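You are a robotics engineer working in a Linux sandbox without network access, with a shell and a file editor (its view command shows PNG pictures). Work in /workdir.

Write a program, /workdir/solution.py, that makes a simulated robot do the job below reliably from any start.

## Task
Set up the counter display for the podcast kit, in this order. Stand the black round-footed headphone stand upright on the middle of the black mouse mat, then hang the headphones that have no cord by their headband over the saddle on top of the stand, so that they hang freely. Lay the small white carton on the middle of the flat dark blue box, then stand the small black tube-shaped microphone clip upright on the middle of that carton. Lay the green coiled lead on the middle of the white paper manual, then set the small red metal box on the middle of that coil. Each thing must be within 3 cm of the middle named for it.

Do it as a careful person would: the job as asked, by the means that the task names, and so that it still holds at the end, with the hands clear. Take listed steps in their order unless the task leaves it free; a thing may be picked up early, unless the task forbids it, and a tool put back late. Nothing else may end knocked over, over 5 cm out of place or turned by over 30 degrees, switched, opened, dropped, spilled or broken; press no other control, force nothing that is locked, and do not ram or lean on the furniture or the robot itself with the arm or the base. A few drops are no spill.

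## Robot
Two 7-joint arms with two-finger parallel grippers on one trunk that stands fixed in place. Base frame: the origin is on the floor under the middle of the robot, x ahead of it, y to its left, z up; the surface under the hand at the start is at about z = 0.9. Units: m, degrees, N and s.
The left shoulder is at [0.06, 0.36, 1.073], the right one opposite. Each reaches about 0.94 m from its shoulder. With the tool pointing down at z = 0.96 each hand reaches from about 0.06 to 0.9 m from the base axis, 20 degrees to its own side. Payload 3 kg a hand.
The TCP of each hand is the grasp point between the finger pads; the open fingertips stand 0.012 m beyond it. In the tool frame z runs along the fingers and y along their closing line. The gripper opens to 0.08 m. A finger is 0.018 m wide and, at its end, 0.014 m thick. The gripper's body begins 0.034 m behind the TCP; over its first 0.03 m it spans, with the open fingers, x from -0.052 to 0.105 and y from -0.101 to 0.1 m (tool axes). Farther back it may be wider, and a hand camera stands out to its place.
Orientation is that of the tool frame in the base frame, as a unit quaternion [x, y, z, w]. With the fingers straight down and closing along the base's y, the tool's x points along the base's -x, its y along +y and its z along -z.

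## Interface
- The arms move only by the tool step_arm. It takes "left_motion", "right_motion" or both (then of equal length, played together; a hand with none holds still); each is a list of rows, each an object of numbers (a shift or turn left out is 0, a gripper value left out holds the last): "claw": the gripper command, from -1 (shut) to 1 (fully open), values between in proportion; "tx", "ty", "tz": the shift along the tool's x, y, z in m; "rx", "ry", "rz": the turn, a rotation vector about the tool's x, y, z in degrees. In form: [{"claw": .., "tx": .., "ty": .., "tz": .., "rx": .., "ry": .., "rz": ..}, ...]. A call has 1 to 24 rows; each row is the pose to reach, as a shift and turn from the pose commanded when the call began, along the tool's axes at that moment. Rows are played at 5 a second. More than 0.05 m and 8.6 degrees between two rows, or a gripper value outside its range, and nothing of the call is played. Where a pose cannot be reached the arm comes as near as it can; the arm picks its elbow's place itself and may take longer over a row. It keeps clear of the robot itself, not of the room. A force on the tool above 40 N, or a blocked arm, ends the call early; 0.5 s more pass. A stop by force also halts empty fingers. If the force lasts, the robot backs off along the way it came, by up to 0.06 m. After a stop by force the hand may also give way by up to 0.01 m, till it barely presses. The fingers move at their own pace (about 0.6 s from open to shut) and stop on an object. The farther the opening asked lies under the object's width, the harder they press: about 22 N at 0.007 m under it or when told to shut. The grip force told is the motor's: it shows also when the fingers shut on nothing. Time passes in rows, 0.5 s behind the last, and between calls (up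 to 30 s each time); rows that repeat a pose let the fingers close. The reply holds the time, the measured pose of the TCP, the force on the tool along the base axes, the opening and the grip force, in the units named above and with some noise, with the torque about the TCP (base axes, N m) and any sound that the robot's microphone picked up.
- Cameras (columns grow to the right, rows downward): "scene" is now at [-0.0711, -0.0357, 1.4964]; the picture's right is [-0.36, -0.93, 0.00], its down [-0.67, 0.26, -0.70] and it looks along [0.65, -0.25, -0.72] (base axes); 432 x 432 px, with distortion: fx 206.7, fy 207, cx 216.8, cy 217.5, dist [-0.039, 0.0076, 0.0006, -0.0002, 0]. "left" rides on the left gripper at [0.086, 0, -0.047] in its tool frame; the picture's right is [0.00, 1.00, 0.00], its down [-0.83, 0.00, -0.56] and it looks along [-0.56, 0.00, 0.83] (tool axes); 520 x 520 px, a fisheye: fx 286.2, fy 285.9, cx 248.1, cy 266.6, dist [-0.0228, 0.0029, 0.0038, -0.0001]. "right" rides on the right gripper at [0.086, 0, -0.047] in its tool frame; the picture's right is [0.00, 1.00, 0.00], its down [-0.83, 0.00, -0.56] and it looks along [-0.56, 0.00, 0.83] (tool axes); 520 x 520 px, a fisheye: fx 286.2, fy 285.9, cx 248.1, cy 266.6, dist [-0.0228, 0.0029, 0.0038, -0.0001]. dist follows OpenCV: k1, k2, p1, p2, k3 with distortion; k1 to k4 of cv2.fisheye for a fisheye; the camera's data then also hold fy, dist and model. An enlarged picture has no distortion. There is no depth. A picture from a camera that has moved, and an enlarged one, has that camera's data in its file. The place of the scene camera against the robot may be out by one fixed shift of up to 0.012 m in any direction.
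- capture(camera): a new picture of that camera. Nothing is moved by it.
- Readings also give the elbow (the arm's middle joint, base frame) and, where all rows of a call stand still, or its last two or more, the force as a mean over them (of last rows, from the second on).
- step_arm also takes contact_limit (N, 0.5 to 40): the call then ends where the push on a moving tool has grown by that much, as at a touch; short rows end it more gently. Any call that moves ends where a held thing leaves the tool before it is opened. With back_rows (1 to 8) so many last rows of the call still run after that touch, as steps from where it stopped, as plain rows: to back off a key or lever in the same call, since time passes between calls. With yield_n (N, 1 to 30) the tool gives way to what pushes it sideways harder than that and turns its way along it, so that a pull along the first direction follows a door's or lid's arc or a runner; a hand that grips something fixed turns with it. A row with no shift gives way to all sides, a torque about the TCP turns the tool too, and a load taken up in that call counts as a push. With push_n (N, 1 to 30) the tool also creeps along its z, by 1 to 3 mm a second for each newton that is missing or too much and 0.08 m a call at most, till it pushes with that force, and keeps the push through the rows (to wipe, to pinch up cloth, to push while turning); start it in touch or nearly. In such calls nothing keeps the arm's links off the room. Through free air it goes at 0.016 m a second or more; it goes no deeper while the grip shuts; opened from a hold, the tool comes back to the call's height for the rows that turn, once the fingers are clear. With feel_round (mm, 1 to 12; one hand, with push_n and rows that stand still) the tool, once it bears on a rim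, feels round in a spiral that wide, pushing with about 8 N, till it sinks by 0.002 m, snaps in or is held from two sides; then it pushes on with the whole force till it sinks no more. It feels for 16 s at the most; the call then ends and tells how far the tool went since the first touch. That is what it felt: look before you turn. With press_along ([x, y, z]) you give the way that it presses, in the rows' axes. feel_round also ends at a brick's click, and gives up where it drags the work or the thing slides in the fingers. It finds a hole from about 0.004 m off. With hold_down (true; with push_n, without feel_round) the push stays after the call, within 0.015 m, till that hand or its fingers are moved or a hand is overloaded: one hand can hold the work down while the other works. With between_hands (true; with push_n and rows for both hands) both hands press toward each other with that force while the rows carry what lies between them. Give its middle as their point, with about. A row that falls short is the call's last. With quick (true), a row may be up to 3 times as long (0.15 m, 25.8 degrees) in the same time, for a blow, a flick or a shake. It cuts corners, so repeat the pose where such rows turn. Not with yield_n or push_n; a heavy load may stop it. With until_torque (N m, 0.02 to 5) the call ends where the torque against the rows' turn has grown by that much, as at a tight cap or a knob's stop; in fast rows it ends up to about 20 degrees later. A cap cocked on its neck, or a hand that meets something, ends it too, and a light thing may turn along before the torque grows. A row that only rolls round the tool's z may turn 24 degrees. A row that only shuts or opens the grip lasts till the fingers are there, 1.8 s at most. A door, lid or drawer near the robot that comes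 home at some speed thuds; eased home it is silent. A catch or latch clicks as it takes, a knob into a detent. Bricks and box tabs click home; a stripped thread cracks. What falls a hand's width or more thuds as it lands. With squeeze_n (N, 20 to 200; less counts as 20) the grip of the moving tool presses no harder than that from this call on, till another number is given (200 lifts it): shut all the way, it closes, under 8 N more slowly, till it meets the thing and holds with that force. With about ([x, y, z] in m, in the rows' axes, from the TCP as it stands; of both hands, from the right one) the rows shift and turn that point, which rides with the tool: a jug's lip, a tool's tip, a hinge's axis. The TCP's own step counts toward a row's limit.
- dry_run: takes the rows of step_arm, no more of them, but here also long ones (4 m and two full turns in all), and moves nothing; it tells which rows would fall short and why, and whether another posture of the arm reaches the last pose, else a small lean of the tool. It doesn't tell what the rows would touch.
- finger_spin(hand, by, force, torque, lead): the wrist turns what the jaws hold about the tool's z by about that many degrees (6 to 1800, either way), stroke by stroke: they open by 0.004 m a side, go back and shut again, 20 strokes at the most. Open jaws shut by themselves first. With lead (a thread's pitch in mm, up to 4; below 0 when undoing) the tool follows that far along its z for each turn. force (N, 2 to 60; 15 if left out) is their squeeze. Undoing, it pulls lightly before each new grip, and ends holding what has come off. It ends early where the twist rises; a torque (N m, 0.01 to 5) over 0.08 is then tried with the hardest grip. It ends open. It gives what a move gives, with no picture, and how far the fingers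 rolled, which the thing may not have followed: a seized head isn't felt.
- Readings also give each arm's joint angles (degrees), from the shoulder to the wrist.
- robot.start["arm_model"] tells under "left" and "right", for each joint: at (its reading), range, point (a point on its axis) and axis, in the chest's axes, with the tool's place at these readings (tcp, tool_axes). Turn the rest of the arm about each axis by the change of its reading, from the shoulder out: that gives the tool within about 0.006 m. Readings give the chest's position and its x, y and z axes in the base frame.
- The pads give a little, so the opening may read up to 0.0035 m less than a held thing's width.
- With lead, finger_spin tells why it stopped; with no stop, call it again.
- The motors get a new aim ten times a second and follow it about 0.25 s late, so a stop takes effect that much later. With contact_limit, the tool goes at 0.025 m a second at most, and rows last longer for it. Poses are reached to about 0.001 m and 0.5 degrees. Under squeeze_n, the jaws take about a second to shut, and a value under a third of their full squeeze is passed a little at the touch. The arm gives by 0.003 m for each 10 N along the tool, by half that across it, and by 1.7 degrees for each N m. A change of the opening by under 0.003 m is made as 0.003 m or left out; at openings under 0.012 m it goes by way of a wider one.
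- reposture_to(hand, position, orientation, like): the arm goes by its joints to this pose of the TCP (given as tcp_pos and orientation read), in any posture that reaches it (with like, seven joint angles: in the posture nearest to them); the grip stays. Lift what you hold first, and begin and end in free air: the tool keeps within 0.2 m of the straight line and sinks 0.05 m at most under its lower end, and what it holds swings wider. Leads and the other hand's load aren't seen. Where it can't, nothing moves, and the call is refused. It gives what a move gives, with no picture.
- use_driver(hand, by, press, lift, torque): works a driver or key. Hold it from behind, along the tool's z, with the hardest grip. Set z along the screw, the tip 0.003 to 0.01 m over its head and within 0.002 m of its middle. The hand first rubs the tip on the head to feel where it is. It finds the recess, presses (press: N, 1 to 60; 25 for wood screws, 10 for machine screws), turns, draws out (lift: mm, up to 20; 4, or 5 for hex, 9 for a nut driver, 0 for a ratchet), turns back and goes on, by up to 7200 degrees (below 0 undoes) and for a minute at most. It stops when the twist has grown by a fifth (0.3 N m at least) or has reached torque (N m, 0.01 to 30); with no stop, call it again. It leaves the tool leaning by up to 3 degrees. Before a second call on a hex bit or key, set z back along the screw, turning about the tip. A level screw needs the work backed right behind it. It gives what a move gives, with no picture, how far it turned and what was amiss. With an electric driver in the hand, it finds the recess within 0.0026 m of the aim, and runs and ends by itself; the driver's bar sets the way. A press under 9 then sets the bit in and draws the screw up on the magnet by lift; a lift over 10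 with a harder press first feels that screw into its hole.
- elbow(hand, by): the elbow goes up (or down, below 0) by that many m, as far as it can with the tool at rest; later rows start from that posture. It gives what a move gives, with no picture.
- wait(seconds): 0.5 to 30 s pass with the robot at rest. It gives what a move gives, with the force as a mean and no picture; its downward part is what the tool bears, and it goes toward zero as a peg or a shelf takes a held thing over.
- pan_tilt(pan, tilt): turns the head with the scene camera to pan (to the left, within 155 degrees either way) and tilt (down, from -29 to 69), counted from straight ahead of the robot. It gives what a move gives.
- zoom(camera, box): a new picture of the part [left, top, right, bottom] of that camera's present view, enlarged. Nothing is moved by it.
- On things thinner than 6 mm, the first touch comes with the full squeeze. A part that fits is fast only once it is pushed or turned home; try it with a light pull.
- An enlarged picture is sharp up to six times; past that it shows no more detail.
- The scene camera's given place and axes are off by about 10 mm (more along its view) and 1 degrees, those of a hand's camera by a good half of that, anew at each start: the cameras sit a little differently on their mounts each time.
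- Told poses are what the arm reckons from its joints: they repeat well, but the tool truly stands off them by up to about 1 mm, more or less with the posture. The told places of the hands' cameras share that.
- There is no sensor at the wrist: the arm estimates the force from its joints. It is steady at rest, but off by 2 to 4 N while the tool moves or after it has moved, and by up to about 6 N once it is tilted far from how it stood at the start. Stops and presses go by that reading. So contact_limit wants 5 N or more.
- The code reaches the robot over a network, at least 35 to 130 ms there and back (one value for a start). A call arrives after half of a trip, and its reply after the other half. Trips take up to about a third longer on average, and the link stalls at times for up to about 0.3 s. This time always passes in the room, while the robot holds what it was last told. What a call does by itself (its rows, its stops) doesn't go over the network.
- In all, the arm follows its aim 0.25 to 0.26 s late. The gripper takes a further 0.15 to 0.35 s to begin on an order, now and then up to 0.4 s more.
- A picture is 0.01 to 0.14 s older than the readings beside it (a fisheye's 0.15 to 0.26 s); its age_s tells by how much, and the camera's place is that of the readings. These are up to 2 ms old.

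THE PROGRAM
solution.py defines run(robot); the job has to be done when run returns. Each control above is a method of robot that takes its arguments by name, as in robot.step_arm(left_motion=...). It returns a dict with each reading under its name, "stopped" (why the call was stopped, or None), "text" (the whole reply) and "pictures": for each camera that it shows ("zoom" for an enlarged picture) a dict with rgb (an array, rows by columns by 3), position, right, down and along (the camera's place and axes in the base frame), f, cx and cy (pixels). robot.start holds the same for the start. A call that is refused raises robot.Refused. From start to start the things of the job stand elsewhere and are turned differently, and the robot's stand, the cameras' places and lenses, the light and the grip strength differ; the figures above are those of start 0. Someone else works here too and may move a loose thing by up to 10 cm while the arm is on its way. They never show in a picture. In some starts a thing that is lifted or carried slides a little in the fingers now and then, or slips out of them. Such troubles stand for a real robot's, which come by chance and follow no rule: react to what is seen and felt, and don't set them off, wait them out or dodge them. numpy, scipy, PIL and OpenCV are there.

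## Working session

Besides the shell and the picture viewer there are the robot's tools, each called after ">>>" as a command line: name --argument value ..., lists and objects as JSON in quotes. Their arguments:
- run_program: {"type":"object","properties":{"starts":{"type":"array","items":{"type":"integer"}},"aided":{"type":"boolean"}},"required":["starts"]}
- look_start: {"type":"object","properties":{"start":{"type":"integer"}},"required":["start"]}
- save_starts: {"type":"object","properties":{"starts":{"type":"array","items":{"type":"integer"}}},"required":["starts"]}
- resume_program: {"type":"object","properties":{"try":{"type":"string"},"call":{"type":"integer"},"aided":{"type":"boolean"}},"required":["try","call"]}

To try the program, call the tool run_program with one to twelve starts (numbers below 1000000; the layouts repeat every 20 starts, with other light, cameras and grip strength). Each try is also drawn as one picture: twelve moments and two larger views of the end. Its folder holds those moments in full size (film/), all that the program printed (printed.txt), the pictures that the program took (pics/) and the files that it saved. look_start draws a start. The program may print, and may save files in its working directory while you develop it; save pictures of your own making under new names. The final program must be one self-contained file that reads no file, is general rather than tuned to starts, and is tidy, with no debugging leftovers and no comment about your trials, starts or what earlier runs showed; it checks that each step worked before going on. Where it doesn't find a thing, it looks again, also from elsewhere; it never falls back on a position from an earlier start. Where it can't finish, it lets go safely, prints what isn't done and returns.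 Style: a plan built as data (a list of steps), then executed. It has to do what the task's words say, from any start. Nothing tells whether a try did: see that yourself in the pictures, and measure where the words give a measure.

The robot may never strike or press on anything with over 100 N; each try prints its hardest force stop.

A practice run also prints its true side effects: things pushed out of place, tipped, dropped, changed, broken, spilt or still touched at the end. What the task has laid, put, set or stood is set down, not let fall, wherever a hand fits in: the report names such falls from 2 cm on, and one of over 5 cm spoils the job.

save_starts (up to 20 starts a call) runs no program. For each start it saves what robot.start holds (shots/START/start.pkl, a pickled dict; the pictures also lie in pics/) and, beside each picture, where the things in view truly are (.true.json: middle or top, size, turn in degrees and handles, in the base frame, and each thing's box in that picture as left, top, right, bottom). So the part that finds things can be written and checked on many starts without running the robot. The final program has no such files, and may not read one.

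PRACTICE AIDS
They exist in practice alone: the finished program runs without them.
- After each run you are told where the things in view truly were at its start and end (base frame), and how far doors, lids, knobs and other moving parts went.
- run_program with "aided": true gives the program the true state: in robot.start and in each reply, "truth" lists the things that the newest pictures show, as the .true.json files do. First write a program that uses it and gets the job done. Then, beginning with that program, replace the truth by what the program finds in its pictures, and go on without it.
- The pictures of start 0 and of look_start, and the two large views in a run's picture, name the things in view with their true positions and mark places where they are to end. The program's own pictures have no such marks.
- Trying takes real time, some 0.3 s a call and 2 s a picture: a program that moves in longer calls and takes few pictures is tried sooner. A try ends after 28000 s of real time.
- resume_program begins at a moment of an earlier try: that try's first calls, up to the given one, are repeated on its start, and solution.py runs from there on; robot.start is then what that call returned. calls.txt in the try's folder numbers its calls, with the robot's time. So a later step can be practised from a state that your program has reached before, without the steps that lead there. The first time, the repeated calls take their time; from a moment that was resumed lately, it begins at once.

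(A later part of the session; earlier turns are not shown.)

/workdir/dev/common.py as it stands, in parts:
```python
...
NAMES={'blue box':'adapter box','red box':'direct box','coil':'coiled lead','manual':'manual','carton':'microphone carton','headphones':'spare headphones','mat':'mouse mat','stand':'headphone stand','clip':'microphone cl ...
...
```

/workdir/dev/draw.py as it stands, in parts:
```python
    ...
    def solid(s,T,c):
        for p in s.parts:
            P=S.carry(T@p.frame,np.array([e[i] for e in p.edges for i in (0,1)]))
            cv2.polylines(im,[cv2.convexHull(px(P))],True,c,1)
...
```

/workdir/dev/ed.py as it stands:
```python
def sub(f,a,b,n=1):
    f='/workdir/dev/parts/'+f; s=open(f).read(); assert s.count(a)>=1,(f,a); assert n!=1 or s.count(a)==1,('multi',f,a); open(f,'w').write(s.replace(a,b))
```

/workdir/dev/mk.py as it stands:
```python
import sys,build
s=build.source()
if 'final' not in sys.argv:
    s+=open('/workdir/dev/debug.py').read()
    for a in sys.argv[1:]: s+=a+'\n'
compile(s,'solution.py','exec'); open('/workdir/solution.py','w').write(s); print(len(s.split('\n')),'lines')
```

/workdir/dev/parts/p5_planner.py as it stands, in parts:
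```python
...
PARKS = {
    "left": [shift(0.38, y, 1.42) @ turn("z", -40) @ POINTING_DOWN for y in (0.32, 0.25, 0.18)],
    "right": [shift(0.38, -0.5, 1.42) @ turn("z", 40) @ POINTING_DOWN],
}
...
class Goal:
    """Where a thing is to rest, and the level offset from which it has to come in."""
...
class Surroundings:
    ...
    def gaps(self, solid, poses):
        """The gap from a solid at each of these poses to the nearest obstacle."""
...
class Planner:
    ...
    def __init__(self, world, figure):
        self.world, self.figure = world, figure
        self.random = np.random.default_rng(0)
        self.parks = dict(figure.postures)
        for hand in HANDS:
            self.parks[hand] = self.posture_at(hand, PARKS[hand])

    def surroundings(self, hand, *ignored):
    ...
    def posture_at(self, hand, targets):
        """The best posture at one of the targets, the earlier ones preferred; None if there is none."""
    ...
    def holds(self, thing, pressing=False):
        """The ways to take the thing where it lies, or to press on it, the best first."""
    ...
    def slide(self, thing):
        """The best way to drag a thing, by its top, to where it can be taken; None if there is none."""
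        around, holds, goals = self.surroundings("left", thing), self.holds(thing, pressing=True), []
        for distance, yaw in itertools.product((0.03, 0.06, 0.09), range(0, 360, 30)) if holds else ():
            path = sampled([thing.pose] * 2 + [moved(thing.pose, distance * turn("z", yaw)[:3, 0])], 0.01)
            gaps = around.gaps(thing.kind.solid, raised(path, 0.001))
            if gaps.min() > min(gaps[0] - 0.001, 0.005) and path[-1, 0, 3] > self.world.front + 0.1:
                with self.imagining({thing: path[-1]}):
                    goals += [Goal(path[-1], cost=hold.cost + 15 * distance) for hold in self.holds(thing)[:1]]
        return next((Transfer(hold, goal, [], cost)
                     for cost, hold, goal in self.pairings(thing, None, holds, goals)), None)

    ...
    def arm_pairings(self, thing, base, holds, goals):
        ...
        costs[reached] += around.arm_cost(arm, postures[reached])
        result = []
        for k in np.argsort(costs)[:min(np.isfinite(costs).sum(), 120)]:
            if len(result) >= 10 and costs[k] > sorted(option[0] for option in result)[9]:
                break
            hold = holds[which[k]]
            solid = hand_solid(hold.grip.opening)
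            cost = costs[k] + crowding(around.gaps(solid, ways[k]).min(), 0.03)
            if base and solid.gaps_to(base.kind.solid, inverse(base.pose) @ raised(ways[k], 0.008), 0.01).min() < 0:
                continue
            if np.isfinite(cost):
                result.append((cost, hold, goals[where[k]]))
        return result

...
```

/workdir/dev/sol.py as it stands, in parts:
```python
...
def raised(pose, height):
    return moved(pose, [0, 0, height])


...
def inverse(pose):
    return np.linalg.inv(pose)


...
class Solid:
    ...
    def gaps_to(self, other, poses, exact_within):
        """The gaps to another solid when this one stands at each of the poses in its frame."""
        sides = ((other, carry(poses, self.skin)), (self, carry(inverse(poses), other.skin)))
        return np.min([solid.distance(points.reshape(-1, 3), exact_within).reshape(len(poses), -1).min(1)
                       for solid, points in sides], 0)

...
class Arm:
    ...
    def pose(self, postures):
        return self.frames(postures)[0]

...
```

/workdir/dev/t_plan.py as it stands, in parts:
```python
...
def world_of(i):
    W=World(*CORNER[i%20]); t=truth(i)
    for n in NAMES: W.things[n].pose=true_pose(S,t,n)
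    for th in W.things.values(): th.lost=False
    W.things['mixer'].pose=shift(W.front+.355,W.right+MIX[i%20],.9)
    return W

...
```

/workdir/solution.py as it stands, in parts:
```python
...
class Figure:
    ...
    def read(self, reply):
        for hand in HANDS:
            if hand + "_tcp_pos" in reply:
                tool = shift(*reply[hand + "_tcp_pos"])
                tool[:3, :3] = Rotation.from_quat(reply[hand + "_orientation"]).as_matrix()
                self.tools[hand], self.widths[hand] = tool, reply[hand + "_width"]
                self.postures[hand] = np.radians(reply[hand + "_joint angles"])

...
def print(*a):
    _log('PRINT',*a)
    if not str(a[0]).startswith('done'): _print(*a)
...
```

>>> run_program --starts '[70,71,72,73,74,75,76,77,78,79]' --aided true

```text
start 70: the program ran to its end; ended at 227 s after 141 calls; force stops 0; side effects: none; picture: runs/029_start70/film.png
truly, at the start (base frame, m): headphone stand middle [0.393, 0.185, 1.011], turned -169.0 degrees; mouse mat middle [0.423, -0.04, 0.901], turned 97.0 degrees; spare headphones middle [0.413, -0.382, 1.004], turned 8.0 degrees; headphone stand saddle top [0.393, 0.185, 1.121], turned -169.0 degrees; microphone carton middle [0.778, 0.163, 0.93], turned 0.0 degrees; adapter box middle [0.708, -0.142, 0.925], turned -98.0 degrees; microphone clip middle [0.431, 0.419, 0.935], turned 42.0 degrees; coiled lead middle [0.731, -0.689, 0.915], turned 32.0 degrees; manual middle [0.45, -0.755, 0.907], turned 67.0 degrees; direct box middle [0.621, -0.354, 0.912], turned -117.0 degrees
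truly, at the end (base frame, m): headphone stand middle [0.424, -0.041, 1.014], turned 37.0 degrees; mouse mat middle [0.423, -0.04, 0.901], turned 97.0 degrees; spare headphones middle [0.424, -0.041, 1.032], turned 38.0 degrees; headphone stand saddle top [0.424, -0.041, 1.124], turned 37.0 degrees; microphone carton middle [0.708, -0.142, 0.98], turned -128.0 degrees; adapter box middle [0.708, -0.142, 0.925], turned -98.0 degrees; microphone clip middle [0.707, -0.143, 1.045], turned 40.0 degrees; coiled lead middle [0.449, -0.753, 0.927], turned 38.0 degrees; manual middle [0.45, -0.755, 0.907], turned 68.0 degrees; direct box middle [0.447, -0.753, 0.954], turned -121.0 degrees; boom forearm middle [0.199, 0.595, 1.275], turned to -0.0 degrees (shut -40.0, open 60.0); rear case latch middle [0.221, -0.826, 1.174], turned to -0.0 degrees (shut 0.0, open 80.0)
truly, parts that move: rear case latch turns from 0 (shut) to 80 (open) degrees: -0 at the start, -0 to -0 on the way, -0 at the end; boom forearm turns from -40 (shut) to 60 (open) degrees: -0 at the start, -0 to -0 on the way, -0 at the end; channel four level knob turns from 0 (shut) to 270 (open) degrees: 110 at the start, 110 to 110 on the way, 110 at the end; channel four bass knob turns from 0 (shut) to 270 (open) degrees: 70 at the start, 70 to 70 on the way, 70 at the end; channel three level knob turns from 0 (shut) to 270 (open) degrees: 160 at the start, 160 to 160 on the way, 160 at the end; channel four treble knob turns from 0 (shut) to 270 (open) degrees: 135 at the start, 135 to 135 on the way, 135 at the end; channel three bass knob turns from 0 (shut) to 270 (open) degrees: 110 at the start, 110 to 110 on the way, 110 at the end; channel two level knob turns from 0 (shut) to 270 (open) degrees: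 135 at the start, 135 to 135 on the way, 135 at the end
stand the headphone stand on the mouse mat: stand not where it was

start 71: the program ran to its end; ended at 198 s after 121 calls; force stops 0; side effects: none; picture: runs/029_start71/film.png
truly, at the start (base frame, m): headphone stand middle [0.501, 0.269, 1.011], turned 85.0 degrees; mouse mat middle [0.443, 0.021, 0.901], turned -179.0 degrees; spare headphones middle [0.426, -0.184, 1.004], turned -176.0 degrees; headphone stand saddle top [0.501, 0.269, 1.121], turned 85.0 degrees; microphone carton middle [0.71, 0.169, 0.93], turned 0.0 degrees; adapter box middle [0.779, -0.126, 0.925], turned 50.0 degrees; microphone clip middle [0.34, 0.226, 0.935], turned 65.0 degrees; coiled lead middle [0.708, -0.484, 0.915], turned -86.0 degrees; manual middle [0.493, -0.6, 0.907], turned 61.0 degrees; direct box middle [0.781, -0.361, 0.912], turned 154.0 degrees
truly, at the end (base frame, m): headphone stand middle [0.443, 0.022, 1.014], turned 1.0 degrees; mouse mat middle [0.443, 0.021, 0.901], turned -179.0 degrees; spare headphones middle [0.444, 0.016, 1.032], turned -179.0 degrees; headphone stand saddle top [0.443, 0.022, 1.124], turned 1.0 degrees; microphone carton middle [0.78, -0.125, 0.98], turned 50.0 degrees; adapter box middle [0.779, -0.126, 0.925], turned 50.0 degrees; microphone clip middle [0.779, -0.125, 1.045], turned 71.0 degrees; coiled lead middle [0.495, -0.598, 0.926], turned -89.0 degrees; manual middle [0.493, -0.601, 0.907], turned 61.0 degrees; direct box middle [0.493, -0.598, 0.953], turned 114.0 degrees; rear case latch middle [0.171, -0.726, 1.174], turned to -0.0 degrees (shut 0.0, open 80.0)
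truly, parts that move: rear case latch turns from 0 (shut) to 80 (open) degrees: -0 at the start, -0 to -0 on the way, -0 at the end; channel four level knob turns from 0 (shut) to 270 (open) degrees: 110 at the start, 110 to 110 on the way, 110 at the end; channel four bass knob turns from 0 (shut) to 270 (open) degrees: 70 at the start, 70 to 70 on the way, 70 at the end; channel three level knob turns from 0 (shut) to 270 (open) degrees: 160 at the start, 160 to 160 on the way, 160 at the end; channel four treble knob turns from 0 (shut) to 270 (open) degrees: 135 at the start, 135 to 135 on the way, 135 at the end; channel three bass knob turns from 0 (shut) to 270 (open) degrees: 110 at the start, 110 to 110 on the way, 110 at the end; channel three treble knob turns from 0 (shut) to 270 (open) degrees: 70 at the start, 70 to 70 on the way, 70 at the end; channel four input slides from 0 (shut) to 0 (open) mm: -0 at the start, -0 to -0 on the way, -0 at the end

start 72: the program ran to its end; ended at 248 s after 148 calls; force stops 0; side effects: none; picture: runs/029_start72/film.png
truly, at the start (base frame, m): headphone stand middle [0.421, 0.19, 1.011], turned 138.0 degrees; mouse mat middle [0.473, -0.021, 0.901], turned -97.0 degrees; spare headphones middle [0.397, -0.299, 1.004], turned 92.0 degrees; headphone stand saddle top [0.421, 0.19, 1.121], turned 138.0 degrees; microphone carton middle [0.733, 0.074, 0.93], turned 0.0 degrees; adapter box middle [0.786, -0.164, 0.925], turned -38.0 degrees; microphone clip middle [0.461, 0.576, 0.935], turned 25.0 degrees; coiled lead middle [0.744, -0.658, 0.915], turned 123.0 degrees; manual middle [0.494, -0.621, 0.907], turned 21.0 degrees; direct box middle [0.708, -0.421, 0.912], turned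 -135.0 degrees
truly, at the end (base frame, m): headphone stand middle [0.475, -0.02, 1.014], turned 22.0 degrees; mouse mat middle [0.473, -0.021, 0.901], turned -97.0 degrees; spare headphones middle [0.475, -0.021, 1.032], turned 23.0 degrees; headphone stand saddle top [0.475, -0.02, 1.124], turned 22.0 degrees; microphone carton middle [0.791, -0.163, 0.98], turned 24.0 degrees; adapter box middle [0.786, -0.164, 0.925], turned -38.0 degrees; microphone clip middle [0.79, -0.163, 1.045], turned 27.0 degrees; coiled lead middle [0.495, -0.623, 0.926], turned 112.0 degrees; manual middle [0.495, -0.622, 0.907], turned 22.0 degrees; direct box middle [0.492, -0.625, 0.953], turned -92.0 degrees; rear case latch middle [0.171, -0.726, 1.174], turned to -0.0 degrees (shut 0.0, open 80.0)
truly, parts that move: rear case latch turns from 0 (shut) to 80 (open) degrees: -0 at the start, -0 to -0 on the way, -0 at the end; channel four level knob turns from 0 (shut) to 270 (open) degrees: 110 at the start, 110 to 110 on the way, 110 at the end; channel four bass knob turns from 0 (shut) to 270 (open) degrees: 70 at the start, 70 to 70 on the way, 70 at the end; channel three level knob turns from 0 (shut) to 270 (open) degrees: 160 at the start, 160 to 160 on the way, 160 at the end; channel four treble knob turns from 0 (shut) to 270 (open) degrees: 135 at the start, 135 to 135 on the way, 135 at the end; channel three bass knob turns from 0 (shut) to 270 (open) degrees: 110 at the start, 110 to 110 on the way, 110 at the end; channel two level knob turns from 0 (shut) to 270 (open) degrees: 135 at the start, 135 to 135 on the way, 135 at the end; channel four input slides from 0 (shut) to 0 (open) mm: -0 at the start, -0 to -0 on the way, -0 at the end
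lay the carton on the blue box: carton not where it was

start 73: the program ran to its end; ended at 188 s after 121 calls; force stops 0; side effects: none; picture: runs/029_start73/film.png
truly, at the start (base frame, m): headphone stand middle [0.446, 0.269, 1.011], turned 105.0 degrees; mouse mat middle [0.4, 0.054, 0.901], turned -90.0 degrees; spare headphones middle [0.336, -0.128, 1.004], turned -155.0 degrees; headphone stand saddle top [0.446, 0.269, 1.121], turned 105.0 degrees; microphone carton middle [0.622, 0.243, 0.93], turned 0.0 degrees; adapter box middle [0.656, -0.061, 0.925], turned 91.0 degrees; microphone clip middle [0.468, 0.392, 0.935], turned -117.0 degrees; coiled lead middle [0.717, -0.539, 0.915], turned 11.0 degrees; manual middle [0.363, -0.646, 0.907], turned 44.0 degrees; direct box middle [0.609, -0.214, 0.912], turned -103.0 degrees
truly, at the end (base frame, m): headphone stand middle [0.4, 0.057, 1.014], turned 0.0 degrees; mouse mat middle [0.4, 0.054, 0.901], turned -90.0 degrees; spare headphones middle [0.4, 0.055, 1.032], turned 180.0 degrees; headphone stand saddle top [0.4, 0.056, 1.124], turned 0.0 degrees; microphone carton middle [0.654, -0.059, 0.98], turned 92.0 degrees; adapter box middle [0.656, -0.061, 0.925], turned 91.0 degrees; microphone clip middle [0.654, -0.059, 1.045], turned -127.0 degrees; coiled lead middle [0.366, -0.644, 0.926], turned -16.0 degrees; manual middle [0.363, -0.647, 0.907], turned 44.0 degrees; direct box middle [0.366, -0.642, 0.953], turned -40.0 degrees; rear case latch middle [0.121, -0.726, 1.174], turned to -0.0 degrees (shut 0.0, open 80.0)
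truly, parts that move: rear case latch turns from 0 (shut) to 80 (open) degrees: -0 at the start, -0 to -0 on the way, -0 at the end; channel four level knob turns from 0 (shut) to 270 (open) degrees: 110 at the start, 110 to 110 on the way, 110 at the end; channel four bass knob turns from 0 (shut) to 270 (open) degrees: 70 at the start, 70 to 70 on the way, 70 at the end; channel four treble knob turns from 0 (shut) to 270 (open) degrees: 135 at the start, 135 to 135 on the way, 135 at the end; channel three level knob turns from 0 (shut) to 270 (open) degrees: 160 at the start, 160 to 160 on the way, 160 at the end; channel three bass knob turns from 0 (shut) to 270 (open) degrees: 110 at the start, 110 to 110 on the way, 110 at the end; channel three treble knob turns from 0 (shut) to 270 (open) degrees: 70 at the start, 70 to 70 on the way, 70 at the end; channel four input slides from 0 (shut) to 0 (open) mm: -0 at the start, -0 to -0 on the way, -0 at the end

start 74: the program ran to its end; ended at 223 s after 140 calls; force stops 0; side effects: none; picture: runs/029_start74/film.png
truly, at the start (base frame, m): headphone stand middle [0.383, 0.141, 1.011], turned -38.0 degrees; mouse mat middle [0.422, -0.116, 0.901], turned 146.0 degrees; spare headphones middle [0.452, -0.369, 1.004], turned -42.0 degrees; headphone stand saddle top [0.383, 0.141, 1.121], turned -38.0 degrees; microphone carton middle [0.769, 0.061, 0.93], turned 0.0 degrees; adapter box middle [0.77, -0.194, 0.925], turned -133.0 degrees; microphone clip middle [0.556, 0.129, 0.935], turned 79.0 degrees; coiled lead middle [0.7, -0.645, 0.915], turned 104.0 degrees; manual middle [0.492, -0.664, 0.907], turned -103.0 degrees; direct box middle [0.652, -0.439, 0.912], turned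 46.0 degrees
truly, at the end (base frame, m): headphone stand middle [0.422, -0.115, 1.014], turned -4.0 degrees; mouse mat middle [0.422, -0.116, 0.901], turned 146.0 degrees; spare headphones middle [0.422, -0.116, 1.032], turned -4.0 degrees; headphone stand saddle top [0.422, -0.115, 1.124], turned -4.0 degrees; microphone carton middle [0.769, -0.195, 0.98], turned 47.0 degrees; adapter box middle [0.77, -0.194, 0.925], turned -133.0 degrees; microphone clip middle [0.769, -0.195, 1.045], turned 70.0 degrees; coiled lead middle [0.493, -0.668, 0.926], turned 107.0 degrees; manual middle [0.492, -0.665, 0.907], turned -103.0 degrees; direct box middle [0.494, -0.669, 0.953], turned 82.0 degrees; boom forearm middle [0.149, 0.595, 1.275], turned to -0.0 degrees (shut -40.0, open 60.0)
truly, parts that move: rear case latch turns from 0 (shut) to 80 (open) degrees: -0 at the start, -0 to -0 on the way, -0 at the end; boom forearm turns from -40 (shut) to 60 (open) degrees: -0 at the start, -0 to -0 on the way, -0 at the end; channel four level knob turns from 0 (shut) to 270 (open) degrees: 110 at the start, 110 to 110 on the way, 110 at the end; channel four bass knob turns from 0 (shut) to 270 (open) degrees: 70 at the start, 70 to 70 on the way, 70 at the end; channel three level knob turns from 0 (shut) to 270 (open) degrees: 160 at the start, 160 to 160 on the way, 160 at the end; channel four treble knob turns from 0 (shut) to 270 (open) degrees: 135 at the start, 135 to 135 on the way, 135 at the end; channel three bass knob turns from 0 (shut) to 270 (open) degrees: 110 at the start, 110 to 110 on the way, 110 at the end; channel two level knob turns from 0 (shut) to 270 (open) degrees: 135 at the start, 135 to 135 on the way, 135 at the end

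start 75: the program ran to its end; ended at 191 s after 120 calls; force stops 0; side effects: none; picture: runs/029_start75/film.png
truly, at the start (base frame, m): headphone stand middle [0.551, 0.32, 1.011], turned -57.0 degrees; mouse mat middle [0.421, 0.055, 0.901], turned -98.0 degrees; spare headphones middle [0.409, -0.219, 1.004], turned 1.0 degrees; headphone stand saddle top [0.551, 0.32, 1.121], turned -57.0 degrees; microphone carton middle [0.717, 0.13, 0.93], turned 0.0 degrees; adapter box middle [0.747, -0.14, 0.925], turned 158.0 degrees; microphone clip middle [0.339, 0.472, 0.935], turned 158.0 degrees; coiled lead middle [0.606, -0.649, 0.915], turned -4.0 degrees; manual middle [0.511, -0.454, 0.904], turned -91.0 degrees; direct box middle [0.777, -0.343, 0.912], turned 92.0 degrees
truly, at the end (base frame, m): headphone stand middle [0.42, 0.055, 1.014], turned 22.0 degrees; mouse mat middle [0.421, 0.055, 0.901], turned -98.0 degrees; spare headphones middle [0.421, 0.054, 1.032], turned 22.0 degrees; headphone stand saddle top [0.42, 0.055, 1.124], turned 22.0 degrees; microphone carton middle [0.749, -0.137, 0.98], turned -22.0 degrees; adapter box middle [0.747, -0.14, 0.925], turned 158.0 degrees; microphone clip middle [0.747, -0.134, 1.045], turned -138.0 degrees; coiled lead middle [0.512, -0.451, 0.923], turned -2.0 degrees; manual middle [0.511, -0.454, 0.904], turned -91.0 degrees; direct box middle [0.512, -0.446, 0.95], turned 155.0 degrees; rear case latch middle [0.171, -0.726, 1.174], turned to -0.0 degrees (shut 0.0, open 80.0)
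truly, parts that move: rear case latch turns from 0 (shut) to 80 (open) degrees: -0 at the start, -0 to -0 on the way, -0 at the end; channel four level knob turns from 0 (shut) to 270 (open) degrees: 110 at the start, 110 to 110 on the way, 110 at the end; channel four bass knob turns from 0 (shut) to 270 (open) degrees: 70 at the start, 70 to 70 on the way, 70 at the end; channel four treble knob turns from 0 (shut) to 270 (open) degrees: 135 at the start, 135 to 135 on the way, 135 at the end; channel three level knob turns from 0 (shut) to 270 (open) degrees: 160 at the start, 160 to 160 on the way, 160 at the end; channel three bass knob turns from 0 (shut) to 270 (open) degrees: 110 at the start, 110 to 110 on the way, 110 at the end; channel three treble knob turns from 0 (shut) to 270 (open) degrees: 70 at the start, 70 to 70 on the way, 70 at the end; channel four input slides from 0 (shut) to 0 (open) mm: -0 at the start, -0 to -0 on the way, -0 at the end

start 76: the program ran to its end; ended at 199 s after 123 calls; force stops 0; side effects: none; picture: runs/029_start76/film.png
truly, at the start (base frame, m): headphone stand middle [0.386, 0.076, 1.011], turned -119.0 degrees; mouse mat middle [0.378, -0.147, 0.901], turned -101.0 degrees; spare headphones middle [0.477, -0.381, 1.004], turned -55.0 degrees; headphone stand saddle top [0.386, 0.076, 1.121], turned -119.0 degrees; microphone carton middle [0.621, -0.07, 0.93], turned 0.0 degrees; adapter box middle [0.765, -0.248, 0.925], turned -178.0 degrees; microphone clip middle [0.634, 0.238, 0.935], turned 149.0 degrees; coiled lead middle [0.794, -0.442, 0.915], turned -80.0 degrees; manual middle [0.511, -0.62, 0.904], turned -113.0 degrees; direct box middle [0.614, -0.44, 0.912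], turned -93.0 degrees
truly, at the end (base frame, m): headphone stand middle [0.379, -0.145, 1.014], turned 19.0 degrees; mouse mat middle [0.378, -0.147, 0.901], turned -101.0 degrees; spare headphones middle [0.378, -0.145, 1.032], turned 20.0 degrees; headphone stand saddle top [0.379, -0.145, 1.124], turned 19.0 degrees; microphone carton middle [0.767, -0.247, 0.98], turned 2.0 degrees; adapter box middle [0.765, -0.248, 0.925], turned -178.0 degrees; microphone clip middle [0.765, -0.249, 1.045], turned 125.0 degrees; coiled lead middle [0.509, -0.621, 0.923], turned -83.0 degrees; manual middle [0.511, -0.62, 0.904], turned -113.0 degrees; direct box middle [0.511, -0.619, 0.95], turned -108.0 degrees; rear case latch middle [0.17, -0.726, 1.174], turned to -0.0 degrees (shut 0.0, open 80.0)
truly, parts that move: rear case latch turns from 0 (shut) to 80 (open) degrees: -0 at the start, -0 to -0 on the way, -0 at the end; channel four level knob turns from 0 (shut) to 270 (open) degrees: 110 at the start, 110 to 110 on the way, 110 at the end; channel four bass knob turns from 0 (shut) to 270 (open) degrees: 70 at the start, 70 to 70 on the way, 70 at the end; channel three level knob turns from 0 (shut) to 270 (open) degrees: 160 at the start, 160 to 160 on the way, 160 at the end; channel four treble knob turns from 0 (shut) to 270 (open) degrees: 135 at the start, 135 to 135 on the way, 135 at the end; channel three bass knob turns from 0 (shut) to 270 (open) degrees: 110 at the start, 110 to 110 on the way, 110 at the end; channel two level knob turns from 0 (shut) to 270 (open) degrees: 135 at the start, 135 to 135 on the way, 135 at the end; channel four input slides from 0 (shut) to 0 (open) mm: -0 at the start, -0 to -0 on the way, -0 at the end

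start 77: the program ran to its end; ended at 195 s after 120 calls; force stops 0; side effects: none; picture: runs/029_start77/film.png
truly, at the start (base frame, m): headphone stand middle [0.39, 0.264, 1.011], turned 60.0 degrees; mouse mat middle [0.476, -0.017, 0.901], turned 124.0 degrees; spare headphones middle [0.473, -0.302, 1.004], turned -126.0 degrees; headphone stand saddle top [0.39, 0.264, 1.121], turned 60.0 degrees; microphone carton middle [0.642, 0.029, 0.93], turned 0.0 degrees; adapter box middle [0.821, 0.053, 0.925], turned 53.0 degrees; microphone clip middle [0.587, 0.353, 0.935], turned 139.0 degrees; coiled lead middle [0.748, -0.629, 0.915], turned -47.0 degrees; manual middle [0.47, -0.523, 0.908], turned 135.0 degrees; direct box middle [0.688, -0.28, 0.912], turned -6.0 degrees
truly, at the end (base frame, m): headphone stand middle [0.475, -0.017, 1.014], turned 94.0 degrees; mouse mat middle [0.476, -0.017, 0.901], turned 124.0 degrees; spare headphones middle [0.479, -0.017, 1.032], turned -84.0 degrees; headphone stand saddle top [0.475, -0.017, 1.124], turned 94.0 degrees; microphone carton middle [0.822, 0.052, 0.98], turned 53.0 degrees; adapter box middle [0.821, 0.053, 0.925], turned 53.0 degrees; microphone clip middle [0.822, 0.053, 1.045], turned 104.0 degrees; coiled lead middle [0.472, -0.52, 0.927], turned -45.0 degrees; manual middle [0.47, -0.523, 0.908], turned 134.0 degrees; direct box middle [0.47, -0.521, 0.954], turned -21.0 degrees; boom forearm middle [0.199, 0.645, 1.275], turned to -0.0 degrees (shut -40.0, open 60.0); rear case latch middle [0.221, -0.776, 1.174], turned to -0.0 degrees (shut 0.0, open 80.0)
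truly, parts that move: case lid turns from 0 (shut) to 88 (open) degrees: 0 at the start, 0 to 0 on the way, 0 at the end; rear case latch turns from 0 (shut) to 80 (open) degrees: -0 at the start, -0 to -0 on the way, -0 at the end; front case latch turns from 0 (shut) to 80 (open) degrees: -0 at the start, -0 to -0 on the way, -0 at the end; boom forearm turns from -40 (shut) to 60 (open) degrees: -0 at the start, -0 to -0 on the way, -0 at the end; channel four level knob turns from 0 (shut) to 270 (open) degrees: 110 at the start, 110 to 110 on the way, 110 at the end; channel three level knob turns from 0 (shut) to 270 (open) degrees: 160 at the start, 160 to 160 on the way, 160 at the end; channel four bass knob turns from 0 (shut) to 270 (open) degrees: 70 at the start, 70 to 70 on the way, 70 at the end; channel three bass knob turns from 0 (shut) to 270 (open) degrees: 110 at the start, 110 to 110 on the way, 110 at the end

start 78: the program ran to its end; ended at 211 s after 129 calls; force stops 0; side effects: none; picture: runs/029_start78/film.png
truly, at the start (base frame, m): headphone stand middle [0.55, 0.05, 1.011], turned -87.0 degrees; mouse mat middle [0.412, -0.146, 0.901], turned 178.0 degrees; spare headphones middle [0.343, -0.363, 1.004], turned -38.0 degrees; headphone stand saddle top [0.55, 0.05, 1.121], turned -87.0 degrees; microphone carton middle [0.796, -0.087, 0.93], turned 0.0 degrees; adapter box middle [0.656, -0.224, 0.925], turned -14.0 degrees; microphone clip middle [0.466, 0.237, 0.935], turned 48.0 degrees; coiled lead middle [0.75, -0.499, 0.915], turned 69.0 degrees; manual middle [0.476, -0.65, 0.907], turned -172.0 degrees; direct box middle [0.598, -0.461, 0.912], turned 5.0 degrees; rear case latch middle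 [0.171, -0.726, 1.174], turned to -0.0 degrees (shut 0.0, open 80.0)
truly, at the end (base frame, m): headphone stand middle [0.413, -0.148, 1.014], turned -1.0 degrees; mouse mat middle [0.412, -0.146, 0.901], turned 178.0 degrees; spare headphones middle [0.412, -0.15, 1.032], turned -1.0 degrees; headphone stand saddle top [0.413, -0.148, 1.124], turned -1.0 degrees; microphone carton middle [0.657, -0.228, 0.98], turned 18.0 degrees; adapter box middle [0.656, -0.224, 0.925], turned -14.0 degrees; microphone clip middle [0.655, -0.228, 1.045], turned 57.0 degrees; coiled lead middle [0.474, -0.65, 0.926], turned 67.0 degrees; manual middle [0.477, -0.65, 0.907], turned -172.0 degrees; direct box middle [0.472, -0.651, 0.953], turned 45.0 degrees; rear case latch middle [0.171, -0.726, 1.174], turned to -0.0 degrees (shut 0.0, open 80.0)
truly, parts that move: rear case latch turns from 0 (shut) to 80 (open) degrees: -0 at the start, -0 to -0 on the way, -0 at the end; channel four level knob turns from 0 (shut) to 270 (open) degrees: 110 at the start, 110 to 110 on the way, 110 at the end; channel four bass knob turns from 0 (shut) to 270 (open) degrees: 70 at the start, 70 to 70 on the way, 70 at the end; channel four treble knob turns from 0 (shut) to 270 (open) degrees: 135 at the start, 135 to 135 on the way, 135 at the end; channel three level knob turns from 0 (shut) to 270 (open) degrees: 160 at the start, 160 to 160 on the way, 160 at the end; channel three bass knob turns from 0 (shut) to 270 (open) degrees: 110 at the start, 110 to 110 on the way, 110 at the end; channel four input slides from 0 (shut) to 0 (open) mm: -0 at the start, -0 to -0 on the way, -0 at the end; case lid turns from 0 (shut) to 88 (open) degrees: 0 at the start, 0 to 0 on the way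, 0 at the end
lay the carton on the blue box: carton not where it was

start 79: the program ran to its end; ended at 210 s after 123 calls; force stops 0; side effects: none; picture: runs/029_start79/film.png
truly, at the start (base frame, m): headphone stand middle [0.369, 0.011, 1.011], turned -15.0 degrees; mouse mat middle [0.402, -0.261, 0.901], turned -98.0 degrees; spare headphones middle [0.362, -0.507, 1.004], turned 99.0 degrees; headphone stand saddle top [0.369, 0.011, 1.121], turned -15.0 degrees; microphone carton middle [0.724, -0.073, 0.93], turned 0.0 degrees; adapter box middle [0.724, -0.296, 0.925], turned 166.0 degrees; microphone clip middle [0.308, 0.203, 0.935], turned -140.0 degrees; coiled lead middle [0.711, -0.785, 0.915], turned 11.0 degrees; manual middle [0.454, -0.857, 0.907], turned 79.0 degrees; direct box middle [0.678, -0.54, 0.912], turned 15.0 degrees
truly, at the end (base frame, m): headphone stand middle [0.402, -0.262, 1.014], turned -8.0 degrees; mouse mat middle [0.402, -0.261, 0.901], turned -98.0 degrees; spare headphones middle [0.402, -0.263, 1.032], turned 172.0 degrees; headphone stand saddle top [0.402, -0.262, 1.124], turned -8.0 degrees; microphone carton middle [0.723, -0.297, 0.98], turned -14.0 degrees; adapter box middle [0.724, -0.296, 0.925], turned 166.0 degrees; microphone clip middle [0.723, -0.298, 1.045], turned -135.0 degrees; coiled lead middle [0.454, -0.856, 0.926], turned 19.0 degrees; manual middle [0.454, -0.857, 0.907], turned 79.0 degrees; direct box middle [0.454, -0.858, 0.954], turned -7.0 degrees; boom forearm middle [0.149, 0.495, 1.275], turned to -0.0 degrees (shut -40.0, open 60.0)
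truly, parts that move: boom forearm turns from -40 (shut) to 60 (open) degrees: -0 at the start, -0 to -0 on the way, -0 at the end; channel four level knob turns from 0 (shut) to 270 (open) degrees: 110 at the start, 110 to 110 on the way, 110 at the end; channel four bass knob turns from 0 (shut) to 270 (open) degrees: 70 at the start, 70 to 70 on the way, 70 at the end; channel three level knob turns from 0 (shut) to 270 (open) degrees: 160 at the start, 160 to 160 on the way, 160 at the end; channel four treble knob turns from 0 (shut) to 270 (open) degrees: 135 at the start, 135 to 135 on the way, 135 at the end; channel three bass knob turns from 0 (shut) to 270 (open) degrees: 110 at the start, 110 to 110 on the way, 110 at the end; channel four input slides from 0 (shut) to 0 (open) mm: -0 at the start, -0 to -0 on the way, -0 at the end; channel three input slides from 0 (shut) to 0 (open) mm: -0 at the start, -0 to -0 on the way, -0 at the end
```

```bash
cd /workdir/dev; ./odd 029_start7{0,1,2,3,4,5,6,7,8,9}
```

```text
== 029_start70
#13 follow stand q 0.93 n 88 moved 16 mm 1 at [0.394 0.199 1.011] y-170 t0 ERR -4 -45 0 a0 (tilt 0)
#16 follow stand LOST q 0.11 n 140 moved 0 mm 0 at [0.394 0.199 1.011] y-170 t0 ERR -7 -70 0 a0 (tilt 0)
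#17 PRINT stand the headphone stand on the mouse mat: stand not where it was
#21 LOCATE stand q 0.98 v 3 at [0.4 0.269 1.011] y-169 t0 ERR -1 0 0 a1 (tilt 0)
#50 follow stand LOST q 0.56 n 47 moved 0 mm 0 at [ 0.423 -0.04 1.014] y36 t0 ERR -1 1 0 a0 (tilt 0)
#53 LOCATE stand q 0.84 v 3 at [ 0.424 -0.039 1.014] y37 t0 ERR 0 2 0 a1 (tilt 0)
#138 follow coil LOST q 0.80 n 588 moved 1 mm 0 at [ 0.447 -0.751 0.928] y33 t2 ERR -2 2 1 a-4 (tilt 2)
#138 LOCATE coil q 0.81 v 3 at [ 0.447 -0.751 0.928] y33 t2 ERR -2 2 1 a-4 (tilt 2)
#140 LOCATE coil q 0.84 v 4 at [ 0.447 -0.752 0.928] y33 t2 ERR -2 1 1 a-5 (tilt 2)
#140 REVIEWED 2 2 0 1 3 0
== 029_start71
#47 CHOOSE carton -> blue box left cost 2.7/4.0 lean 14 h 3
#121 REVIEWED 2 7 1 1 5 2
== 029_start72
#52 follow carton LOST q 0.09 n 116 moved 0 mm 0 at [0.733 0.073 0.932] y0 t0 ERR -55 -8 2 a-13 (tilt 0)
#53 PRINT lay the carton on the blue box: carton not where it was
#57 LOCATE carton q 0.97 v 3 at [0.786 0.079 0.93 ] y9 t0 ERR -2 -2 0 a-3 (tilt 0)
#57 CHOOSE carton -> blue box left cost 3.1/4.5 lean 30 h 7
#75 CHOOSE clip -> counter left cost 0.0/1.5 lean 0 h 3
#148 REVIEWED 2 1 4 0 1 1
== 029_start73
#121 REVIEWED 3 1 3 0 4 4
== 029_start74
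#47 CHOOSE carton -> counter left cost 0.1/3.2 lean 0 h 10
#140 REVIEWED 1 2 2 1 1 3
== 029_start75
#120 REVIEWED 1 2 3 3 3 4
== 029_start76
#28 follow red box LOST q 0.74 n 69 moved 1 mm 0 at [ 0.617 -0.436 0.912] y87 t0 ERR 3 4 0 a1 (tilt 0)
#28 LOCATE red box q 0.74 v 3 at [ 0.617 -0.436 0.912] y87 t0 ERR 3 4 0 a1 (tilt 0)
#30 LOCATE red box q 0.83 v 4 at [ 0.617 -0.437 0.912] y87 t0 ERR 3 3 0 a1 (tilt 0)
#123 REVIEWED 1 2 3 3 3 6
== 029_start77
#47 CHOOSE carton -> blue box left cost 4.6/5.8 lean 30 h 7
#120 REVIEWED 1 2 1 1 3 2
== 029_start78
#51 follow carton LOST q 0.58 n 78 moved 0 mm 0 at [ 0.796 -0.088 0.931] y0 t0 ERR 5 69 1 a0 (tilt 0)
#52 PRINT lay the carton on the blue box: carton not where it was
#56 LOCATE carton q 0.97 v 3 at [ 0.792 -0.159 0.93 ] y0 t0 ERR 1 -2 0 a0 (tilt 0)
#56 CHOOSE carton -> blue box right cost 3.2/4.4 lean 15 h 8
#129 REVIEWED 2 3 3 1 2 2
== 029_start79
#120 follow coil LOST q 0.76 n 464 moved 4 mm 1 at [ 0.453 -0.853 0.928] y17 t2 ERR -1 3 2 a-2 (tilt 2)
#120 LOCATE coil q 0.76 v 3 at [ 0.453 -0.853 0.928] y17 t2 ERR -1 3 2 a-2 (tilt 2)
#122 LOCATE coil q 0.81 v 4 at [ 0.453 -0.856 0.927] y17 t2 ERR -1 0 1 a-2 (tilt 2)
#122 REVIEWED 3 0 1 1 1 0
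```

```bash
cd /workdir/dev; cat parts/p1_geometry.py; cat build.py; python mk.py final; awk 'length>110{print FILENAME": "FNR": "length}' parts/*; python - <<'E'
import ast,re,collections
src=open('/workdir/solution.py').read(); t=ast.parse(src)
names=collections.Counter(re.findall(r'[A-Za-z_]\w*',re.sub(r'""".*?"""','',src,flags=re.S)))
for n in ast.walk(t):
    if isinstance(n,(ast.FunctionDef,ast.ClassDef)) and names[n.name]<2: print('unused def',n.name)
    if isinstance(n,ast.alias) and names[(n.asname or n.name).split('.')[0]]<2: print('unused import',n.name)
    if isinstance(n,ast.Name) and isinstance(n.ctx,ast.Store) and names[n.id]<2: print('unused var',n.id)
    if isinstance(n,ast.Attribute) and isinstance(n.ctx,ast.Store) and names[n.attr]<2: print('unused attr',n.attr)
    if isinstance(n,ast.FunctionDef):
        used={x.id for x in ast.walk(n) if isinstance(x,ast.Name) and isinstance(x.ctx,ast.Load)}
        for a in n.args.args:
            if a.arg not in used and a.arg!='self': print('unused arg',n.name,a.arg)
        for x in ast.walk(n):
            if isinstance(x,ast.Name) and isinstance(x.ctx,ast.Store) and x.id not in used and x.id!='_': print('unused local',n.name,x.id)
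E
```

```text
"""Sets up the counter display for the podcast kit.

The job is the list PLAN at the end of this file. Every thing is known by a simple solid model and
a colour; its pose is found by fitting the model's outline to pictures. Every transfer is planned
against these models, looked at from close by, made by touch, and checked before the next one.
Units are metres and degrees; a pose is a 4 x 4 matrix in the robot's base frame.
"""
import contextlib
import functools
import itertools
from dataclasses import dataclass, field, replace

import cv2
import numpy as np
from scipy.spatial.distance import cdist
from scipy.spatial.transform import Rotation

# ------------------------------------------------------------------------------------------------
# Geometry
# ------------------------------------------------------------------------------------------------


def shift(x=0.0, y=0.0, z=0.0):
    pose = np.eye(4)
    pose[:3, 3] = x, y, z
    return pose


def turn(axis, degrees):
    i, j = {"x": (1, 2), "y": (2, 0), "z": (0, 1)}[axis]
    cos, sin = np.cos(np.radians(degrees)), np.sin(np.radians(degrees))
    pose = np.eye(4)
    pose[[i, i, j, j], [i, j, i, j]] = cos, -sin, sin, cos
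    return pose


def moved(pose, by):
    """The pose shifted along the base axes."""
    result = pose.copy()
    result[..., :3, 3] += by
    return result


def raised(pose, height):
    return moved(pose, [0, 0, height])


def backed(tool, distance):
    return tool @ shift(0, 0, -distance)


def inverse(pose):
    return np.linalg.inv(pose)


def carry(pose, points):
    """Points (n, 3) taken through one pose or through an array of poses."""
    return points @ np.swapaxes(pose[..., :3, :3], -1, -2) + pose[..., None, :3, 3]


def length(vectors):
    return np.sqrt(np.einsum("...i,...i->...", vectors, vectors))


def unit(vectors):
    return vectors / np.maximum(length(vectors), 1e-12)[..., None]


def rotation_vector(matrices):
    flat = Rotation.from_matrix(matrices.reshape(-1, 3, 3)).as_rotvec()
    return flat.reshape(matrices.shape[:-1])


def rotation_matrix(vectors):
    return Rotation.from_rotvec(vectors.reshape(-1, 3)).as_matrix().reshape(vectors.shape + (3,))


def between(start, end, share):
    """The pose that lies this share of the way from start to end."""
    swing = rotation_vector(np.swapaxes(start[..., :3, :3], -1, -2) @ end[..., :3, :3])
    result = start + (end - start) * share
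    result[..., :3, :3] = start[..., :3, :3] @ rotation_matrix(swing * share)
    return result


def gap(start, end):
    """Distance and angle between two poses."""
    trace = np.einsum("...ij,...ij->...", start[..., :3, :3], end[..., :3, :3])
    return (length(end[..., :3, 3] - start[..., :3, 3]),
            np.degrees(np.arccos(np.clip((trace - 1) / 2, -1, 1))))


def heading(pose):
    return np.degrees(np.arctan2(pose[1, 0], pose[0, 0]))


def tilt(pose):
    return np.degrees(np.arccos(np.clip(pose[2, 2], -1, 1)))


def ramp(values, zero, one):
    return np.clip((values - zero) / (one - zero), 0, 1)


class Part:
    """A box or a cylinder (about its z axis), centred on its frame."""

    def __init__(self, size, frame, is_round=False):
        self.half, self.frame, self.is_round = np.array(size) / 2, frame, is_round
        self.back = inverse(frame)
        sides = (24 if size[0] > 0.03 else 12) if is_round else 4
        angles = (np.arange(sides) + 0.5) * 2 * np.pi / sides
        ring = np.c_[np.cos(angles), np.sin(angles), np.zeros(sides)] * self.half
        ring *= 1 if is_round else np.sqrt(2)
        up = np.array([0, 0, 1.0])
        following = np.roll(ring, -1, 0)
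        walls = unit(np.cross(following - ring, up))
        rise = up * self.half[2]
        self.edges = []
        for a, b, wall, before in zip(ring, following, walls, np.roll(walls, 1, 0)):
            self.edges += [(a + rise, b + rise, wall, up), (a - rise, b - rise, wall, -up),
                           (a - rise, a + rise, wall, before)]
        self.normals = np.vstack([walls, up, -up]) @ frame[:3, :3].T
        self.offsets = (np.r_[(walls * ring).sum(1), self.half[2], self.half[2]]
                        + self.normals @ frame[:3, 3])

    def distance(self, points):
        local = np.abs(carry(self.back, points))
        if self.is_round:
            beyond = np.c_[np.hypot(local[:, 0], local[:, 1]), local[:, 2]] - self.half[1:]
        else:
            beyond = local - self.half
        return length(np.maximum(beyond, 0)) + np.minimum(beyond.max(1), 0)

    def depth(self, origin, rays):
        """How far each ray runs before it enters this part; infinite where it misses."""
        slope = self.normals @ rays.T
        slope[slope == 0] = 1e-12
        reach = (self.offsets - self.normals @ origin)[:, None] / slope
        enter = np.where(slope < 0, reach, 0).max(0)
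        leave = np.where(slope > 0, reach, np.inf).min(0)
        return np.where(enter < leave, enter, np.inf)


def block(size, centre, axis="z", degrees=0.0):
    return Part(size, shift(*centre) @ turn(axis, degrees))


def drum(diameter, height, centre, along="z"):
    axis = {"x": turn("y", 90), "y": turn("x", 90), "z": np.eye(4)}[along]
    return Part((diameter, diameter, height), shift(*centre) @ axis, is_round=True)


def span(low, high):
    """A box given by two opposite corners."""
    low, high = np.array(low, float), np.array(high, float)
    return block(np.abs(high - low), (low + high) / 2)


def rod(start, end, diameter):
    way = np.subtract(end, start)
    frame = (shift(*np.add(start, way / 2)) @ turn("z", np.degrees(np.arctan2(way[1], way[0])))
             @ turn("y", np.degrees(np.arccos(unit(way)[2]))))
    return Part((diameter, diameter, length(way)), frame, is_round=True)


class Solid:
    """A rigid union of parts, with sample points along their edges."""

    def __init__(self, parts, spacing=0.005):
        self.parts = parts
        samples, corners = [], []
        for part in parts:
            axes, origin = part.frame[:3, :3], part.frame[:3, 3]
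            for a, b, first, second in part.edges:
                count = max(1, round(length(b - a) / spacing))
                corners += [axes @ a + origin, axes @ b + origin]
                rest = [axes @ unit(b - a), axes @ first, axes @ second]
                samples += [[axes @ (a + (b - a) * (i + 0.5) / count) + origin] + rest
                            for i in range(count)]
        self.points, self.tangents, self.first, self.second = np.swapaxes(samples, 0, 1)
        self.corners = np.array(corners)
        low, high = self.corners.min(0), self.corners.max(0)
        self.centre, self.half = (low + high) / 2, (high - low) / 2
        self.radius = length(self.corners - self.centre).max()
        self.skin = thinned(np.vstack([self.corners, self.points]), 0.012)

    def distance(self, points, exact_within=0.05):
        """Signed distance of points from the solid; only a lower bound where they are far off."""
        result = length(np.maximum(np.abs(points - self.centre) - self.half, 0))
        near = result < exact_within
        if near.any():
            result[near] = np.min([part.distance(points[near]) for part in self.parts], 0)
        return result

    def gaps_to(self, other, poses, exact_within):
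        """The gaps to another solid when this one stands at each of the poses in its frame."""
        sides = ((other, carry(poses, self.skin)), (self, carry(inverse(poses), other.skin)))
        return np.min([solid.distance(points.reshape(-1, 3), exact_within).reshape(len(poses), -1).min(1)
                       for solid, points in sides], 0)

    def depth(self, pose, origin, rays):
        """How far rays of the base frame run before they meet the solid at this pose."""
        origin, rays = (origin - pose[:3, 3]) @ pose[:3, :3], rays @ pose[:3, :3]
        result = np.full(len(rays), np.inf)
        near = length(np.cross(self.centre - origin, rays)) < self.radius
        if near.any():
            result[near] = np.min([part.depth(origin, rays[near]) for part in self.parts], 0)
        return result


def thinned(points, cell):
    """One of the points for each cell of a grid, the earliest."""
    return points[np.unique(np.floor(points / cell), axis=0, return_index=True)[1]]


import glob,sys
def source(upto='p9'):
    return '\n\n'.join(open(f).read().rstrip('\n')+'\n' for f in sorted(glob.glob('/workdir/dev/parts/p*.py')) if f.split('/')[-1][:2]<=upto)
def module(upto='p9'):
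    open('/workdir/dev/sol.py','w').write(source(upto))
    import importlib; sys.path.insert(0,'/workdir/dev'); importlib.invalidate_caches()
    return importlib.import_module('sol')
2161 lines
parts/p5_planner.py: 358: 111
parts/p5_planner.py: 400: 116
unused def run
unused local candidates score
unused local candidates score
```

```bash
cd /workdir/dev; cat > e.py <<'E'
from ed import sub
sub('p5_planner.py','''                    goals += [Goal(path[-1], cost=hold.cost + 15 * distance) for hold in self.holds(thing)[:1]]
''','''                    holds_there = self.holds(thing)
                goals += [Goal(path[-1], cost=hold.cost + 15 * distance) for hold in holds_there[:1]]
''')
sub('p5_planner.py','''            if base and solid.gaps_to(base.kind.solid, inverse(base.pose) @ raised(ways[k], 0.008), 0.01).min() < 0:
                continue
            if np.isfinite(cost):
''','''            meets_base = base and solid.gaps_to(
                base.kind.solid, inverse(base.pose) @ raised(ways[k], 0.008), 0.01).min() < 0
            if np.isfinite(cost) and not meets_base:
''')
sub('p5_planner.py','''            self.parks[hand] = self.posture_at(hand, PARKS[hand])
''','''            park = self.posture_at(hand, PARKS[hand])
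            self.parks[hand] = figure.postures[hand] if park is None else park
''')
E
python e.py; python - <<'E'
from t_plan import *
rows={n:[] for n in list(NAMES)+['mixer']}; gaps=[]
for i in range(20):
    W=world_of(i)
    for n,t in W.things.items(): rows[n].append([t.pose[0,3]-W.front,t.pose[1,3]-W.right,t.pose[0,3],t.pose[1,3]])
    T=list(W.things.values())
    gaps.append(sorted(round(1000*a.kind.solid.gaps_to(b.kind.solid,inverse(b.pose)@a.pose[None],0.2)[0]) for a,b in itertools.combinations(T,2))[:3])
for n,r in rows.items(): r=np.array(r); print('%-10s'%n,'min',r.min(0).round(2),'max',r.max(0).round(2),'sd',r.std(0).round(3))
print(gaps)
E
```

```text
blue box   min [ 0.38  0.65  0.58 -0.42] max [0.52 1.08 0.82 0.05] sd [0.043 0.1   0.063 0.111]
red box    min [ 0.3   0.42  0.57 -0.6 ] max [ 0.53  0.76  0.8  -0.21] sd [0.072 0.086 0.069 0.1  ]
coil       min [ 0.33  0.31  0.57 -0.78] max [ 0.52  0.54  0.79 -0.43] sd [0.052 0.066 0.054 0.094]
manual     min [ 0.07  0.29  0.27 -0.86] max [ 0.24  0.52  0.51 -0.45] sd [0.048 0.069 0.06  0.094]
carton     min [ 0.31  0.88  0.53 -0.16] max [0.52 1.33 0.82 0.36] sd [0.065 0.124 0.082 0.133]
headphones min [ 0.07  0.55  0.3  -0.51] max [ 0.26  0.84  0.53 -0.13] sd [0.053 0.069 0.054 0.091]
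mat        min [ 0.08  0.79  0.27 -0.26] max [0.2  1.03 0.5  0.06] sd [0.035 0.076 0.054 0.092]
stand      min [0.07 1.02 0.28 0.01] max [0.28 1.29 0.57 0.32] sd [0.077 0.081 0.087 0.089]
clip       min [0.04 1.11 0.27 0.09] max [0.36 1.55 0.63 0.58] sd [0.093 0.118 0.092 0.133]
mixer      min [0.35 1.35 0.53 0.23] max [0.36 1.57 0.68 0.59] sd [0.    0.076 0.04  0.094]
[[42, 44, 55], [36, 72, 83], [38, 48, 80], [38, 59, 84], [39, 45, 47], [33, 36, 49], [43, 50, 65], [31, 61, 72], [24, 48, 55], [32, 44, 45], [67, 81, 91], [9, 49, 54], [38, 43, 44], [26, 37, 38], [56, 56, 64], [23, 44, 66], [32, 34, 34], [8, 17, 22], [13, 43, 61], [30, 67, 104]]
```

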